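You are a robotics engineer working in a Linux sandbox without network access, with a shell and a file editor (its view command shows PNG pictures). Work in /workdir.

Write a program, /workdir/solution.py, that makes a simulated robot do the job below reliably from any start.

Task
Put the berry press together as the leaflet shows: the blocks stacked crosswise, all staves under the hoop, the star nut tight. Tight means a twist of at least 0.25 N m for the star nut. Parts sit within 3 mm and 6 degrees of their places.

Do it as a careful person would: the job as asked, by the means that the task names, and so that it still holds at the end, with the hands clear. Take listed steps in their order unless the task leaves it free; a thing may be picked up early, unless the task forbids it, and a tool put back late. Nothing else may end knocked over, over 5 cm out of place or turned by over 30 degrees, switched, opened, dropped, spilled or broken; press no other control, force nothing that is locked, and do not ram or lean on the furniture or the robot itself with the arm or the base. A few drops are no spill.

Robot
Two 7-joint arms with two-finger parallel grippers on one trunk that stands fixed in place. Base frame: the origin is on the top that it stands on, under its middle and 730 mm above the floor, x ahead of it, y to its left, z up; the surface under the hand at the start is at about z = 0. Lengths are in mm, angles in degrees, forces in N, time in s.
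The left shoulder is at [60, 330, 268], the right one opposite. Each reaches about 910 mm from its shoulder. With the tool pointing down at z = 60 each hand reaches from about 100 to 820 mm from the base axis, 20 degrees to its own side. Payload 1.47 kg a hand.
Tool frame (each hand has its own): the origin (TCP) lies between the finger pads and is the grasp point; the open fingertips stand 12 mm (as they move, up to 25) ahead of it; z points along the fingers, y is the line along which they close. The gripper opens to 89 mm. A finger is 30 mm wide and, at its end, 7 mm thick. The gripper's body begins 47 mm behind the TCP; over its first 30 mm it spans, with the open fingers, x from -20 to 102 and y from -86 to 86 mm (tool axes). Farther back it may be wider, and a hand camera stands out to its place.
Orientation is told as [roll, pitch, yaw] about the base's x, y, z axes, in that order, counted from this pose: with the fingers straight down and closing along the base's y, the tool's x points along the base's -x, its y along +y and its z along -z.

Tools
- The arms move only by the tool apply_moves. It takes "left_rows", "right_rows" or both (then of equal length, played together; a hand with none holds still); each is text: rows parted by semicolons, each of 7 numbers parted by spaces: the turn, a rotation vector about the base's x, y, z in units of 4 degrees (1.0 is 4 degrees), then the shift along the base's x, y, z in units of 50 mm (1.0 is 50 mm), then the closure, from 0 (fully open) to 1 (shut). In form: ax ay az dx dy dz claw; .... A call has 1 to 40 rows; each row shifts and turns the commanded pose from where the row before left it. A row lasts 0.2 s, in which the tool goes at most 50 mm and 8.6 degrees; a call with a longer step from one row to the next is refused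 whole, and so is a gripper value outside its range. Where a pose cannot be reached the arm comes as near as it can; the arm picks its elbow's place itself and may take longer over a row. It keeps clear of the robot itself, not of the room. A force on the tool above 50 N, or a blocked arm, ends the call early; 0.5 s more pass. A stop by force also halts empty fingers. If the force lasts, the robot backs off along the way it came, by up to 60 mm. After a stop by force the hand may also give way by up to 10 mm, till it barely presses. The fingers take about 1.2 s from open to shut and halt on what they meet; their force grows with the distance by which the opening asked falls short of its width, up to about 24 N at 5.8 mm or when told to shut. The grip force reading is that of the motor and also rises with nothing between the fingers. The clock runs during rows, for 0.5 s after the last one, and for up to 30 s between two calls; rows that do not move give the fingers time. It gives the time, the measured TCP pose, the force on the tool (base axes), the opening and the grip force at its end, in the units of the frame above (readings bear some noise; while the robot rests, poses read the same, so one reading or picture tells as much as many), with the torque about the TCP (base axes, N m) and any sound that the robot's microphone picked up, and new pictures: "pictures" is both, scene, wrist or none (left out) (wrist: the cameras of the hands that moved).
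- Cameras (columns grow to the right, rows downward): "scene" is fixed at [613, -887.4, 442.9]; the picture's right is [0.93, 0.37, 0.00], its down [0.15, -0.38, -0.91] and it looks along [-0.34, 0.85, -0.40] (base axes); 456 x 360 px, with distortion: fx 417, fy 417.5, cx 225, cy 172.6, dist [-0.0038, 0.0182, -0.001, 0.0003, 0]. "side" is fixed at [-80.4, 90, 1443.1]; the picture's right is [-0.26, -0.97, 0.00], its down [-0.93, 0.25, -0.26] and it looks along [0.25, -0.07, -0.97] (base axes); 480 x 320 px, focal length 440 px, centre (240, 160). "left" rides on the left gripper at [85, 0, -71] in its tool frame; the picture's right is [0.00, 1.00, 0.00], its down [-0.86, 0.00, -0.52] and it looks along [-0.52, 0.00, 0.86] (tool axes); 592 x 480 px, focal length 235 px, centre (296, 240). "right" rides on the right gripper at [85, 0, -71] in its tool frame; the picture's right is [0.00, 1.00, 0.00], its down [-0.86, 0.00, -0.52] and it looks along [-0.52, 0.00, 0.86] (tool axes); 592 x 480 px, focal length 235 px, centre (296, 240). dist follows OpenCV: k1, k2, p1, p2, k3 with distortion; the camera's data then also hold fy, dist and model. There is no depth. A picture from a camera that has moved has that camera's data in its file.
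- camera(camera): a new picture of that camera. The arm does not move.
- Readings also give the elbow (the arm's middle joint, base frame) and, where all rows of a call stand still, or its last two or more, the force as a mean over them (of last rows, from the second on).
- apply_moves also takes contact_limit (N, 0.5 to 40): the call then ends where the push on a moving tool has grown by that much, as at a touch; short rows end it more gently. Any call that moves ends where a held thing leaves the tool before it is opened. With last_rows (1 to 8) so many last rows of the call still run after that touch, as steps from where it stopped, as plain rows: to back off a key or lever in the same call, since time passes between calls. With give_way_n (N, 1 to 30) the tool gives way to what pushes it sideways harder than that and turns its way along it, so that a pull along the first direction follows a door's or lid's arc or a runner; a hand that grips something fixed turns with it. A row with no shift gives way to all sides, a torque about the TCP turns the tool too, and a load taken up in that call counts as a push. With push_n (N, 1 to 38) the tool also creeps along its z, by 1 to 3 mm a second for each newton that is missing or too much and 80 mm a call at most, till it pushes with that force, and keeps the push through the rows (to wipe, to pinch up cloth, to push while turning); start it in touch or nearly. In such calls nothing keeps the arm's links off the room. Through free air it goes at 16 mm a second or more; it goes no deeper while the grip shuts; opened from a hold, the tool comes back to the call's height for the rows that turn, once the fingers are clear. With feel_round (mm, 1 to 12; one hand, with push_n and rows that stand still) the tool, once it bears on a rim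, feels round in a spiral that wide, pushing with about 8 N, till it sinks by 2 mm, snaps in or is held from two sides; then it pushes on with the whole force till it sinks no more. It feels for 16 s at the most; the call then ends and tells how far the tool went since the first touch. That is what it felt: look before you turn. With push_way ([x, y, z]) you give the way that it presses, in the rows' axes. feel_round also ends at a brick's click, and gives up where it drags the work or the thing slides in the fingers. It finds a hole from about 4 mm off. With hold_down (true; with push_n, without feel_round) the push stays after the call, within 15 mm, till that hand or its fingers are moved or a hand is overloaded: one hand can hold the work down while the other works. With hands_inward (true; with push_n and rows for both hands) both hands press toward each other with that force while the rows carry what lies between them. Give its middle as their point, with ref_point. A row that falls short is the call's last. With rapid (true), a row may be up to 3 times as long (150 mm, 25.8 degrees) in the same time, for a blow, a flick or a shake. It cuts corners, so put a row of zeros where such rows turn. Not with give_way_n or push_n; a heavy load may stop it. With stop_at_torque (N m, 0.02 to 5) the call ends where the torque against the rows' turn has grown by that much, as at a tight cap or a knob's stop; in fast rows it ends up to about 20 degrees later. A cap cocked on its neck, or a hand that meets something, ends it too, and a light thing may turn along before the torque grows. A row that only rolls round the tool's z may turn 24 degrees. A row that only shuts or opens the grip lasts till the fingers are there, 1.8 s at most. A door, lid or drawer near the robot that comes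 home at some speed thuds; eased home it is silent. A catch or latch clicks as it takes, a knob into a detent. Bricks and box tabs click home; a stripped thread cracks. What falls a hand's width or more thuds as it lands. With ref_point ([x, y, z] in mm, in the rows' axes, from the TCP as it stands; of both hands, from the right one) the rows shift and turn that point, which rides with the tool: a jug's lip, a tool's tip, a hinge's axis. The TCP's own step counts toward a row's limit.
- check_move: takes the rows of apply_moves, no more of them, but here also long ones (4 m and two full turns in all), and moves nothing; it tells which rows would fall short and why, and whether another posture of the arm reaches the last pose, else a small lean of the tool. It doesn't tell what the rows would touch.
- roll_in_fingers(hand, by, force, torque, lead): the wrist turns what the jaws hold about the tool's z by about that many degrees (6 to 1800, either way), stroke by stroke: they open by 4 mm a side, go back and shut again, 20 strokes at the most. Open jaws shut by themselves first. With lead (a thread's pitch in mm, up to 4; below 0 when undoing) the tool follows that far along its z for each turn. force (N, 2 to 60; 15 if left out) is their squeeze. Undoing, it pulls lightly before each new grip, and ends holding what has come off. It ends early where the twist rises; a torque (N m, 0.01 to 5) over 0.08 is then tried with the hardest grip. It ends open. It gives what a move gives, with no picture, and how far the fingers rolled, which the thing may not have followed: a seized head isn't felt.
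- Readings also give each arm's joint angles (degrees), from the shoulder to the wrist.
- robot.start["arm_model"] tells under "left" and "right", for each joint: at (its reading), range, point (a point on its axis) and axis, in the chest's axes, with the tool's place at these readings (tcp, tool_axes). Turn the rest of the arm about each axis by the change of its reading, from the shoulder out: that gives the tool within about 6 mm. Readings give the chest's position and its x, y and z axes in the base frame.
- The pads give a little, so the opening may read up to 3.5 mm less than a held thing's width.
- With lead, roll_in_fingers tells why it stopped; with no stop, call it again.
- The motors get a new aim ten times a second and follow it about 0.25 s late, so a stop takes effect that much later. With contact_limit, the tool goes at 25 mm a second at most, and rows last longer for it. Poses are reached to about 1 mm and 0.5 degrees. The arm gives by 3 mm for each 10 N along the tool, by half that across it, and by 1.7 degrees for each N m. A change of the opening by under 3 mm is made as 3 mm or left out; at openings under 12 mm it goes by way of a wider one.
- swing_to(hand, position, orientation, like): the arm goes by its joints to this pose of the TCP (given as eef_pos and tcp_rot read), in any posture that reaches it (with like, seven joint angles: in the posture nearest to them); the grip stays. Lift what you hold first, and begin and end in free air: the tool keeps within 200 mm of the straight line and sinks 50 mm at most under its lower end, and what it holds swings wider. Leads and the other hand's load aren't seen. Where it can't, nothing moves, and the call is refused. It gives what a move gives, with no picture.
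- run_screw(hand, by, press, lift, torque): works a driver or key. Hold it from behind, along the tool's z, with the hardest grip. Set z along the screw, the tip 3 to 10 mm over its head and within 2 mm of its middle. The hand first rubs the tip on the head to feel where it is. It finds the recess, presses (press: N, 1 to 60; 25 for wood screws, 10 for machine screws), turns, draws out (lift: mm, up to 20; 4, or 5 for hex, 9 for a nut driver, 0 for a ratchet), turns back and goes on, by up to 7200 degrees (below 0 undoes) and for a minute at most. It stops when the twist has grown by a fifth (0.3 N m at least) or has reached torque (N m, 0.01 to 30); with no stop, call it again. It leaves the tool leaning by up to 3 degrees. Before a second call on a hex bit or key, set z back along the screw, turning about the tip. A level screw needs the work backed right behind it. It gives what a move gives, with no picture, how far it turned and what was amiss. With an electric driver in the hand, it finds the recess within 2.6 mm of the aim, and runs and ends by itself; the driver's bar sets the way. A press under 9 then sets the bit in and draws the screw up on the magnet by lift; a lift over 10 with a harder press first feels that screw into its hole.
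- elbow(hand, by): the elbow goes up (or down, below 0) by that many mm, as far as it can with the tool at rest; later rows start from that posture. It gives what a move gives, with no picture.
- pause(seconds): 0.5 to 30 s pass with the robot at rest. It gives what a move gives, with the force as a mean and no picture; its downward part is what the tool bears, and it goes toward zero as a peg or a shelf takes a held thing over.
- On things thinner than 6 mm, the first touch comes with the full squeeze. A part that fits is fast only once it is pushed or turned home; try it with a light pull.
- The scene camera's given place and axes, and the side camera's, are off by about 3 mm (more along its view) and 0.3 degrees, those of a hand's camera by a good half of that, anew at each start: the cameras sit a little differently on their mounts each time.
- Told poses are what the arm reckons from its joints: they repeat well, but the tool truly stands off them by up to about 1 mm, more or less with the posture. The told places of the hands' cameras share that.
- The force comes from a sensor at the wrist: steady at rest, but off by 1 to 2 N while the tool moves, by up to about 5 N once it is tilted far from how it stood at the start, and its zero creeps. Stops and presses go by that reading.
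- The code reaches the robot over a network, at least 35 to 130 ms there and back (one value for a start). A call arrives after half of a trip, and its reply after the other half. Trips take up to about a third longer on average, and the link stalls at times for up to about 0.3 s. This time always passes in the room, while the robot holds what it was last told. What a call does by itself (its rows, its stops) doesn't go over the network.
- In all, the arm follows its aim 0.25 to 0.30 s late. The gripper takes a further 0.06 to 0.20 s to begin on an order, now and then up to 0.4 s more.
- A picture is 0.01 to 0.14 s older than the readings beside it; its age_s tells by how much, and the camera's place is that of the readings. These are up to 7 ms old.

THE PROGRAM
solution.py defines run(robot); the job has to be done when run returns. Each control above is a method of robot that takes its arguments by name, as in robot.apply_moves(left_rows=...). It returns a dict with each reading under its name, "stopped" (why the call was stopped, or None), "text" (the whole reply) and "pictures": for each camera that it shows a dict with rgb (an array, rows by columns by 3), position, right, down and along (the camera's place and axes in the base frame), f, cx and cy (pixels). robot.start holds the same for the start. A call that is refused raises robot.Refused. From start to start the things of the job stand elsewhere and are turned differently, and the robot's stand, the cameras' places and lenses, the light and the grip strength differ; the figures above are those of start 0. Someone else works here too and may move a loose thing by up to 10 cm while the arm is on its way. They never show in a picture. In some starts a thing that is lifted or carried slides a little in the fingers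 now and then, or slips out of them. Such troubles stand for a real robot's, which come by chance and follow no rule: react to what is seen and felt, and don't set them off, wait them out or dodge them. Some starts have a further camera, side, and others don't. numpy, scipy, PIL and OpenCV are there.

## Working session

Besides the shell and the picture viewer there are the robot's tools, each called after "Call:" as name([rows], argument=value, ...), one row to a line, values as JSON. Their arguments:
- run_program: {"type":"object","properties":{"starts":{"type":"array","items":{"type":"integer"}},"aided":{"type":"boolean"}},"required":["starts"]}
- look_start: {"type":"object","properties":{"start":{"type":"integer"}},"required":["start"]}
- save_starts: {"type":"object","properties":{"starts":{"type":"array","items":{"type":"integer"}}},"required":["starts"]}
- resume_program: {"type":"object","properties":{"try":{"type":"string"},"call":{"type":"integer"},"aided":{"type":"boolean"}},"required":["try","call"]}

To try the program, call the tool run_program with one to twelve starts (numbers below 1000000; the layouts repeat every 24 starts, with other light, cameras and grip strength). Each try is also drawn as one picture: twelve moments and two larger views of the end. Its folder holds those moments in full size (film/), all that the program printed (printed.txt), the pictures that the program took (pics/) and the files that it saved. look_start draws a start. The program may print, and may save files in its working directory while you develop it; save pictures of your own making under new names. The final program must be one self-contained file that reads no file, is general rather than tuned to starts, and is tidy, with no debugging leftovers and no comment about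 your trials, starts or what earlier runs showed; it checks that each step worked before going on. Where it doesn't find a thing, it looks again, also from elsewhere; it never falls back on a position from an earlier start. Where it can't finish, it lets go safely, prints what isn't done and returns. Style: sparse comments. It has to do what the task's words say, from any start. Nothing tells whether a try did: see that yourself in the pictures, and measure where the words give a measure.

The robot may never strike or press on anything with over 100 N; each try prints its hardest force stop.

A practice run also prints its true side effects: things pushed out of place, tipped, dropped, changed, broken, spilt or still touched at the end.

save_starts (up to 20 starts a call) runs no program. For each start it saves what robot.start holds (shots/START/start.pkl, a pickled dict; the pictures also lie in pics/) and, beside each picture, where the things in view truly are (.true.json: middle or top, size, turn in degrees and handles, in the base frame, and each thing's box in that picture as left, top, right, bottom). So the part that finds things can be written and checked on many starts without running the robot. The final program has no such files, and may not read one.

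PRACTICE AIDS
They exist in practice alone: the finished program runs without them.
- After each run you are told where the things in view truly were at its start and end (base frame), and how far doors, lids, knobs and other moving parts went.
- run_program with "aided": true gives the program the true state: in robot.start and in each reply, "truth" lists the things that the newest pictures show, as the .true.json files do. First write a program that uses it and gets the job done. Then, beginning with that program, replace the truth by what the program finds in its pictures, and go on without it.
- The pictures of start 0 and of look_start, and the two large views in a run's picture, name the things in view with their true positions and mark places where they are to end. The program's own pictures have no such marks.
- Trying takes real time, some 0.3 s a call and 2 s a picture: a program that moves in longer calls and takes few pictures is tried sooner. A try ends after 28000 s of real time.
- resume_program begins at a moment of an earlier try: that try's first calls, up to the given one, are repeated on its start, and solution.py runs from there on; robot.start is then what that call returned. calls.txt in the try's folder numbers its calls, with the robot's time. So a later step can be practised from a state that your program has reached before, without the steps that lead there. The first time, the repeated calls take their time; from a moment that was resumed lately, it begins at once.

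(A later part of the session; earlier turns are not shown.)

```bash
cd /workdir && ./lg 023_start1 240 700 | grep -v "  refine\|  load" | head -70
```

```text
 242   411  397   CHECK block (361.5 -74.7 94.6) y89.5 t0.0 sc0.48L seated (0.5 0.5) ERR(0.5 -0.7 -0.4) true y90.0 t0 
 242   411  397 PLAN upper blocks 0.4s block (215.3 315.1 21.0) y-61.3 t0.0 sc0.75L right final to (319.1 -75.1 97.1) gap 15.5 4.0 cost 2.0 2.0 5.6 w 22 op 44 29 tilt 0 0
 245   415  400    REFUSED swing_to it found no way there; nothing moved
 247   418  403    REFUSED swing_to it found no way there; nothing moved
 249   420  404    REFUSED swing_to it found no way there; nothing moved
 251   422  406    REFUSED swing_to it found no way there; nothing moved
 251   422  406 TROUBLE no clear way for the right arm
 251   422  407 PLAN upper blocks 0.7s block (215.3 315.1 21.0) y118.7 t0.0 sc0.75L left final to (319.1 -75.1 97.1) gap 12.2 6.6 cost 6.3 1.5 4.4 w 74 op 89.0 86 tilt 29 30
 267   454  441   LOWER  calls 1 height 0.2 side (0.0 0.0)
 270   457  445   CHECK block (319.8 -75.3 94.7) y-90.3 t0.0 sc0.50L seated (0.5 0.3) ERR(0.8 -0.3 -0.3) true y-90.0 t0 
 270   457  446 PLAN thrust disc 0.3s thrust disc (389.9 -244.6 12.7) y-0.0 t0.0 sc0.92L right final to (340.4 -75.0 112.6) gap 12.1 7.4 cost 0.8 0.0 0.5 w 58 op 80 70 tilt 0 0
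 287   490  487   LOWER  calls 1 height 0.2 side (0.0 0.0)
 290   493  492   CHECK thrust disc (339.8 -72.9 112.3) y-135.0 t0.0 sc0.65L seated (1.4 0.0) ERR(-0.2 1.1 -0.7) true y-15.0 t0 
 290   493  492 PLAN staves 0.0s stave (493.8 -50.5 57.8) y4.0 t180.0 sc0.75L right final to (359.2 -134.6 90.5) gap 30.0 11.1 cost 0.5 0.0 0.5 w 12 op 34 24 tilt 0 0
 304   516  518 TROUBLE the stave has slid in the fingers
 305   517  520   REPLAN put 20
 309   520  524 TROUBLE the stave has slid in the fingers
 310   521  525   REPLAN put 20
 313   523  529 TROUBLE the stave has slid in the fingers
 314   525  530   REPLAN put 20
 317   526  532 TROUBLE could not make out or take hold of: base
 318   527  533   REPLAN put 0
 325   541  550   LOWER  calls 1 height -0.4 side (0.0 0.0)
 328   544  560   CHECK stave (365.9 75.6 58.0) y-122.0 t0.0 sc0.51L aside  ERR(0.9 1.6 -0.0) true y60.0 t0 
 328   544  560 FIND [array([322.43, -74.12,  42.35])]
 353   568  579   GONE ['base (322.4 -74.1 42.3) y0.1 t0.0 sc0.71']
 353   568  580 SURVEY  ['(0.9 -0.8 0.8 -0.1 -1.7 1.2)', '(0.4 1.5 -3.2 1.0 -2.4 1.2)'] missing []
 353   568  580 PLAN staves 0.2s stave (365.9 75.6 58.0) y-122.0 t0.0 sc0.51L left ASIDE to (365.1 75.1 58.0) gap 30.0 30.0 cost 0.9 0.0 0.5 w 12 op 34 24 tilt 0 0
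 359   581  589 TROUBLE could not make out or take hold of: stave
 359   581  589 FIND [array([365.91,  75.55,  58.  ])]
 386   607  609   GONE ['base (320.9 -74.7 25.4) y-0.0 t0.0 sc0.71']
 386   607  610 SURVEY  ['(0.9 -0.8 0.8 -0.1 -1.7 1.2)', '(0.4 1.5 -3.2 1.0 -2.4 1.2)'] missing []
 386   607  610 PLAN staves 0.2s stave (365.9 75.6 58.0) y58.0 t0.0 sc0.29L left ASIDE to (365.1 75.1 58.0) gap 30.0 30.0 cost 1.0 0.0 0.5 w 12 op 34 24 tilt 0 0
 403   642  650   LOWER  calls 2 height 0.1 side (0.0 0.0)
 408   646  660   CHECK stave (365.5 74.3 58.0) y150.0 t0.0 sc0.00L aside  ERR(0.5 -0.7 -0.0) true y-30.0 t0 could not make out or take hold of: stave
 408   646  660 TROUBLE could not make out or take hold of: stave
 408   646  660 FIND [array([365.53,  74.31,  57.99])]
 434   674  683   GONE ['base (309.5 -74.5 12.5) y-0.1 t0.2 sc0.71']
 434   674  686 SURVEY  ['(0.9 -0.8 0.8 -0.1 -1.7 1.2)', '(0.4 1.5 -3.2 1.0 -2.4 1.2)'] missing []
 434   674  686      stave (365.4 75.4 57.9) y-30.1 t180.0 sc0.78L ERR(0.4 0.4 -0.1) true y-30.0 t0
 434   674  686 PLAN staves 0.2s stave (365.4 75.4 57.9) y-30.1 t180.0 sc0.78L left ASIDE to (365.1 75.1 58.0) gap 30.0 30.0 cost 0.5 0.0 0.5 w 12 op 34 24 tilt 0 0
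 453   710  730   LOWER  calls 2 height 9.4 side (0.0 0.0)
 456   713  739   CHECK stave (364.3 75.8 58.0) y148.9 t0.0 sc0.44L aside  ERR(0.3 -0.2 -0.0) true y-30.0 t0 
 456   713  740 PLAN staves 0.2s stave (364.3 75.8 58.0) y148.9 t0.0 sc0.44L left ASIDE to (365.1 75.1 58.0) gap 30.0 30.0 cost 0.5 0.0 0.5 w 12 op 34 24 tilt 0 0
 471   741  772   LOWER  calls 1 height -0.4 side (0.0 0.0)
 474   744  782   CHECK stave (365.5 75.8 58.0) y148.8 t0.0 sc0.54L aside  ERR(0.5 -1.2 -0.0) true y-29.0 t0 
 474   744  782 PLAN staves 0.2s stave (365.5 75.8 58.0) y148.8 t0.0 sc0.54L left ASIDE to (365.1 75.1 58.0) gap 30.0 30.0 cost 0.5 0.0 0.5 w 12 op 34 24 tilt 0 0
 488   770  814   LOWER  calls 1 height -0.1 side (0.0 0.0)
 491   774  826   CHECK stave (364.8 74.6 58.0) y151.2 t0.0 sc0.49L aside  ERR(0.8 -1.4 -0.0) true y-30.0 t0 
 491   774  826 PLAN staves 0.3s stave (364.8 74.6 58.0) y151.2 t0.0 sc0.49L left ASIDE to (365.1 75.1 58.0) gap 30.0 30.0 cost 0.5 0.0 0.5 w 12 op 34 24 tilt 0 0
 506   801  858   LOWER  calls 1 height -0.0 side (0.0 0.0)
 509   804  866   CHECK stave (365.2 74.7 58.0) y150.6 t0.0 sc0.50L aside  ERR(1.2 -1.3 -0.0) true y-30.0 t0 
 509   804  866 PLAN staves 0.3s stave (365.2 74.7 58.0) y150.6 t0.0 sc0.50L left ASIDE to (365.1 75.1 58.0) gap 30.0 30.0 cost 0.5 0.0 0.5 w 12 op 34 24 tilt 0 0
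 524   831  897   LOWER  calls 2 height 0.0 side (0.0 0.0)
 527   834  901   CHECK stave (364.7 75.3 58.0) y150.3 t0.0 sc0.53L aside  ERR(0.7 -0.7 -0.0) true y-30.0 t0 
 527   834  901 PLAN staves 0.2s stave (364.7 75.3 58.0) y150.3 t0.0 sc0.53L left ASIDE to (365.1 75.1 58.0) gap 30.0 30.0 cost 0.5 0.0 0.5 w 12 op 34 24 tilt 0 0
 545   863  935   LOWER  calls 2 height 8.4 side (0.0 0.0)
 548   866  943   CHECK stave (364.0 76.4 58.0) y150.2 t0.0 sc0.41L aside  ERR(1.0 0.4 -0.0) true y-30.0 t0 
 548   866  943 PLAN staves 0.2s stave (364.0 76.4 58.0) y150.2 t0.0 sc0.41L left ASIDE to (365.1 75.1 58.0) gap 30.0 30.0 cost 0.5 0.0 0.5 w 12 op 34 24 tilt 0 0
 564   894  974   LOWER  calls 1 height -0.3 side (0.0 0.0)
 567   898  978   CHECK stave (364.4 74.7 58.0) y150.1 t0.0 sc0.56L aside  ERR(0.4 -1.3 -0.0) true y-30.0 t0 
 567   898  978 PLAN staves 0.2s stave (364.4 74.7 58.0) y150.1 t0.0 sc0.56L left ASIDE to (365.1 75.1 58.0) gap 30.0 30.0 cost 0.5 0.0 0.5 w 12 op 34 24 tilt 0 0
 582   925 1009   LOWER  calls 1 height -0.2 side (0.0 0.0)
 585   928 1012   CHECK stave (365.9 75.0 58.0) y150.6 t0.0 sc0.56L aside  ERR(0.9 -1.0 -0.0) true y-30.0 t0 
 585   928 1013 PLAN staves 0.2s stave (365.9 75.0 58.0) y150.6 t0.0 sc0.56L left ASIDE to (365.1 75.1 58.0) gap 30.0 30.0 cost 0.5 0.0 0.5 w 12 op 34 24 tilt 0 0
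 601   956 1047   LOWER  calls 2 height 0.0 side (0.0 0.0)
 604   959 1050   CHECK stave (364.5 74.5 58.0) y150.6 t0.0 sc0.51L aside  ERR(0.5 -1.5 -0.0) true y-30.0 t0 
 604   959 1051 PLAN staves 0.2s stave (364.5 74.5 58.0) y150.6 t0.0 sc0.51L left ASIDE to (365.1 75.1 58.0) gap 30.0 30.0 cost 0.5 0.0 0.5 w 12 op 34 24 tilt 0 0
 619   986 1078   LOWER  calls 1 height -0.2 side (0.0 0.0)
 622   989 1085   CHECK stave (365.0 75.2 58.0) y150.6 t0.0 sc0.52L aside  ERR(0.0 -0.8 -0.0) true y-30.0 t0 
```

```bash
cd /workdir; ls; wc -l src/*.py
```

```text
__pycache__
_built.py
bundle.npy
crop.py
data
dev.py
harness.py
kin0.py
lg
lib0.py
m1.py
m2.py
m3.py
m4.py
m5.py
meas.py
mont.py
offs.pkl
par.sh
pics
rl.py
runs
shots
solution.py
src
start0
t1.py
t2.py
t_find.py
t_plan.py
t_single.py
truth.py
v
vt.py
xp.py
  109 src/a_base.py
  187 src/b_arm.py
  193 src/c_shapes.py
  288 src/d_vision.py
  245 src/e_search.py
  383 src/f_plan.py
   75 src/g_scene.py
   69 src/h_pilot.py
  200 src/i_watch.py
  237 src/j_job.py
 1986 total
```

```bash
cd /workdir; cat src/a_base.py src/b_arm.py
```

```text
"""Assembles the berry press as its leaflet shows, guided by the hand cameras and the wrist force."""
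import collections
import contextlib
import functools
import itertools

import cv2
import numpy as np
from scipy.spatial import cKDTree
from scipy.spatial.transform import Rotation

HANDS = ('left', 'right')
EX, EY, EZ = np.eye(3)
DOWN = np.diag([-1.0, 1.0, -1.0])


class Trouble(Exception):
    """A step did not work out."""


class Lost(Trouble):
    """Things are not where, or as, they were thought to be."""

    def __init__(self, things):
        super().__init__('could not make out or take hold of: ' + (', '.join(thing.shape.name for thing in things) or 'a part'))
        self.things = things


# ---------------------------------------------------------------- geometry

def vec(*values):
    return np.array(values, float)


def norm(v):
    return np.linalg.norm(v, axis=-1)


def unit(v):
    return v / (norm(v)[..., None] + 1e-12)


def turn(axis, degrees):
    return Rotation.from_rotvec(unit(np.asarray(axis, float)) * np.radians(degrees)).as_matrix()


def rotvec(R):
    return Rotation.from_matrix(R).as_rotvec(degrees=True)


def from_rotvec(degrees):
    return Rotation.from_rotvec(degrees, degrees=True).as_matrix()


def angle(a, b):
    return np.degrees(np.arccos(np.clip(unit(a) @ unit(b), -1, 1)))


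def heading(v):
    return np.degrees(np.arctan2(v[1], v[0]))


def polar(radius, degrees, z=0.0):
    a = np.radians(degrees)
    return np.stack(np.broadcast_arrays(radius * np.cos(a), radius * np.sin(a), z), -1)


class Pose:
    def __init__(self, t=(0, 0, 0), R=np.eye(3)):
        self.t = np.array(t, float)
        self.R = np.array(R, float)

    def __call__(self, points):
        return np.asarray(points, float) @ self.R.T + self.t

    def __matmul__(self, other):
        return Pose(self(other.t), self.R @ other.R)

    def local(self, points):
        return (np.asarray(points, float) - self.t) @ self.R

    def inv(self):
        return Pose(-self.t @ self.R, self.R.T)

    def shifted(self, by):
        return Pose(self.t + by, self.R)

    def turned(self, R, about):
        return Pose(about + R @ (self.t - about), R @ self.R)

    def toward(self, other, share):
        step = from_rotvec(rotvec(other.R @ self.R.T) * share)
        return Pose(self.t + (other.t - self.t) * share, step @ self.R)

    def gap(self, other):
        return norm(other.t - self.t), norm(rotvec(other.R @ self.R.T))


def flat(x, y, z, yaw=0.0):
    return Pose((x, y, z), turn(EZ, yaw))


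def hand_down(yaw, pitch=0.0):
    return turn(EZ, yaw) @ turn(EY, pitch) @ DOWN


def box_distance(points, half):
    d = np.abs(points) - half
    return norm(np.maximum(d, 0)) + np.minimum(d.max(-1), 0)
# ---------------------------------------------------------------- arms

FULL_OPENING = 89.0
LINK_RADIUS, SELF_GAP = 55.0, 45.0
SPHERE = np.concatenate([polar(np.cos(a), np.arange(0, 360, 24), np.sin(a)) for a in np.linspace(-1.2, 1.2, 7)])
CAMERA = vec(85, 0, -71)


def reach(opening):
    """How far the fingertips stand ahead of the TCP."""
    return np.sqrt(55.0 ** 2 - (opening / 2 - 9) ** 2) - 30


def hand_at(tip, R, opening):
    return Pose(tip - R[:, 2] * reach(opening), R)


class Chain:
    """Kinematics of one arm, for many postures at once."""

    def __init__(self, start, name):
        model = start['arm_model'][name]
        chest = Pose(start['chest position'], np.transpose(start['chest axes']))
        self.home = vec(*model['at'])
        self.limits = np.array(model['range'], float)
        self.points = chest(model['point'])
        self.axes = unit(np.array(model['axis'], float) @ chest.R.T)
        self.skew = np.cross(np.eye(3), self.axes[:, None, :])
        self.tool = Pose(chest(model['tcp']), Rotation.from_matrix(chest.R @ np.transpose(model['tool_axes'])).as_matrix())

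    def forward(self, joints):
        a = np.radians(joints - self.home)[..., None, None]
        turns = np.eye(3) + np.sin(a) * self.skew + (1 - np.cos(a)) * (self.skew @ self.skew)
        R, t = np.tile(np.eye(3), (len(joints), 1, 1)), np.zeros((len(joints), 3))
        points, axes = np.empty((2, len(joints), 7, 3))
        for i in range(7):
            points[:, i], axes[:, i] = R @ self.points[i] + t, R @ self.axes[i]
            R = R @ turns[:, i]
            t = points[:, i] - R @ self.points[i]
        return R @ self.tool.t + t, R @ self.tool.R, points, axes

    def pose(self, joints):
        t, R, _, _ = self.forward(joints[None])
        return Pose(t[0], R[0])

    def solve(self, poses, seed=None):
        """Elbow-up postures for these tool poses, and whether each is reached."""
        goal_t, goal_R = np.array([p.t for p in poses]), np.array([p.R for p in poses])
        if seed is None:
            joints = np.tile(vec(0, -10, 0, 115, 0, 70, 0), (len(poses), 1))
            for i, wanted in ((0, goal_t - 200 * goal_R[:, :, 2] - self.points[0]), (6, goal_R[:, :, 0] + 0.5 * goal_R[:, :, 2])):
                t, R, _, axes = self.forward(joints)
                now = R[:, :, 0] if i else t - self.points[0]
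                joints[:, i] += np.sign(axes[:, i, 2]) * (heading(wanted.T) - heading(now.T))
                joints[:, i] = (joints[:, i] + 180) % 360 - 180
        else:
            joints = np.broadcast_to(seed, (len(poses), 7)).astype(float)
        for step in range(40):
            t, R, points, axes = self.forward(joints)
            error = np.c_[(goal_t - t) / 300, np.radians(rotvec(goal_R @ R.transpose(0, 2, 1)))]
            J = np.concatenate([np.cross(axes, t[:, None] - points) / 300, axes], 2)
            J[:, 6] *= (np.abs(joints[:, 6:]) < 170) | (joints[:, 6:] * np.sum(J[:, 6] * error, 1, keepdims=True) < 0)
            inverse = J @ np.linalg.inv(J.transpose(0, 2, 1) @ J + 3e-4 * np.eye(6))
            change = np.degrees(inverse @ error[..., None])
            if seed is None and step < 25:
                wish = -joints * vec(0, 0, 0.5, 0, 0.1, 0, 0)
                change += (np.eye(7) - inverse @ J.transpose(0, 2, 1)) @ wish[..., None]
            size = np.abs(change).max(1)
            joints += change[..., 0] * np.minimum(1, 20 / (size + 1e-9))
            joints = np.clip(joints, self.limits[:, 0] + 4, self.limits[:, 1] - 4)
            if size.max() < 0.02:
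                break
        return joints, norm(error) < 0.004


def links(points):
    """Middles of the balls that fill an arm, from the shoulder out."""
    joints = points[:, [1, 2, 3, 5, 6]]
    return np.concatenate([np.linspace(joints[:, k], joints[:, k + 1], n, axis=1) for k, n in enumerate((8, 2, 9, 3))], 1)


class Arm:
    def __init__(self, robot, name):
        self.robot, self.name = robot, name
        self.side = 1 if name == 'left' else -1
        self.chain, self.mount = Chain(robot.start, name), Mount()
        self.claw, self.load, self.hold, self.width = 0.0, None, None, 0.0
        self.shunned = []
        self.home = Pose((270, 470 * self.side, 350), hand_down(-80 * self.side))
        self.home_joints = self.chain.solve([self.home])[0][0]
        balls = links(self.chain.forward(self.home_joints[None])[2])[0]
        balls = np.r_[balls, balls[:1] - np.outer((40, 80, 120), EZ)]
        self.home_skin = np.r_[(balls[:, None] + (LINK_RADIUS + SELF_GAP) * SPHERE).reshape(-1, 3),
                               self.home(hand_corners(FULL_OPENING).reshape(-1, 3))]
        self.read(robot.start)
        self.aim = self.pose

    def read(self, reply):
        def value(key):
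            return np.array(reply[f'{self.name}_{key}'], float)

        self.pose = Pose(value('eef_pos'), Rotation.from_euler('xyz', value('tcp_rot'), degrees=True).as_matrix() @ DOWN)
        self.joints, self.opening = value('joint angles'), float(value('opening'))
        self.force, self.stopped = value('wrist_force'), reply.get('stopped')
        if self.load:
            self.load.pose = self.pose @ self.hold
        return reply

    @property
    def carried(self):
        return self.hold(self.load.shape.skin) if self.load else np.empty((0, 3))

    @property
    def empty(self):
        return self.opening < self.width - 5

    @contextlib.contextmanager
    def trying(self, hand):
        """A hand pose that leads to trouble is not planned again."""
        try:
            yield
        except Trouble:
            if not (self.load and self.empty):
                self.shunned.append(hand)
            raise

    def rows(self, poses):
        steps = [np.r_[rotvec(b.R @ a.R.T) / 4, (b.t - a.t) / 50, self.claw] for a, b in zip(poses, poses[1:])]
        return {f'{self.name}_rows': ';'.join(' '.join(f'{v:.5f}' for v in step) for step in steps)}

    def move(self, *path, pace=30.0, rest=0, **options):
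        """Goes straight through these poses, at so many mm a row; true if nothing stopped the arm."""
        poses = [self.aim]
        for goal, step in zip(path, np.broadcast_to(pace, len(path))):
            start = poses[-1]
            distance, degrees = start.gap(goal)
            count = int(max(1, np.ceil(distance / step), np.ceil(degrees / min(8, 1 + step / 4))))
            poses += [start.toward(goal, (k + 1) / count) for k in range(count)]
        poses += poses[-1:] * rest
        for first in range(0, len(poses) - 1, 40):
            part = poses[first:first + 41]
            self.read(self.robot.apply_moves(**self.rows(part), **options))
            self.aim = self.pose if 'push_n' in options else part[-1]
            if self.stopped:
                passed = [a.toward(b, share) for a, b in zip(part, part[1:]) for share in np.linspace(0, 1, 11)]
                self.aim = min(passed, key=lambda pose: sum(pose.gap(self.pose)))
                return False
        return True

    def shift(self, by, **options):
        return self.move(self.aim.shifted(by), **options)

    def go(self, *path, **options):
        """A move through free air that has to arrive."""
        if not self.move(*path, **options) or max(self.pose.gap(path[-1])) > 3:
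            raise Trouble(f'the {self.name} hand did not get through')

    def corrected(self, pose):
        """The aim that brings the measured pose there."""
        return Pose(self.aim.t + pose.t - self.pose.t, pose.R @ self.pose.R.T @ self.aim.R)

    def reaches(self, *path):
        return 'every row is in reach' in self.robot.check_move(**self.rows([self.aim, *path]))['text']

    def set_opening(self, opening):
        """The fingers go there with the next move."""
        self.claw = float(np.clip(1 - opening / FULL_OPENING, 0, 1))

    def grip(self, opening):
        self.set_opening(opening)
        self.move(rest=1)

    def swing(self, pose, joints):
        angles = Rotation.from_matrix(pose.R @ DOWN).as_euler('xyz', degrees=True)
        try:
            self.read(self.robot.swing_to(hand=self.name, position=pose.t.tolist(), orientation=angles.tolist(), like=joints.tolist()))
        except self.robot.Refused:
            return False
        self.aim = pose
        if self.stopped or max(self.pose.gap(pose)) > 4:
            self.aim = self.pose
            raise Trouble(f'the {self.name} arm was stopped on its way')
        return True

    def look(self):
        picture = self.robot.camera(camera=self.name)['pictures'][self.name]
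        return View(picture, self.mount, self.pose, self.opening)
```

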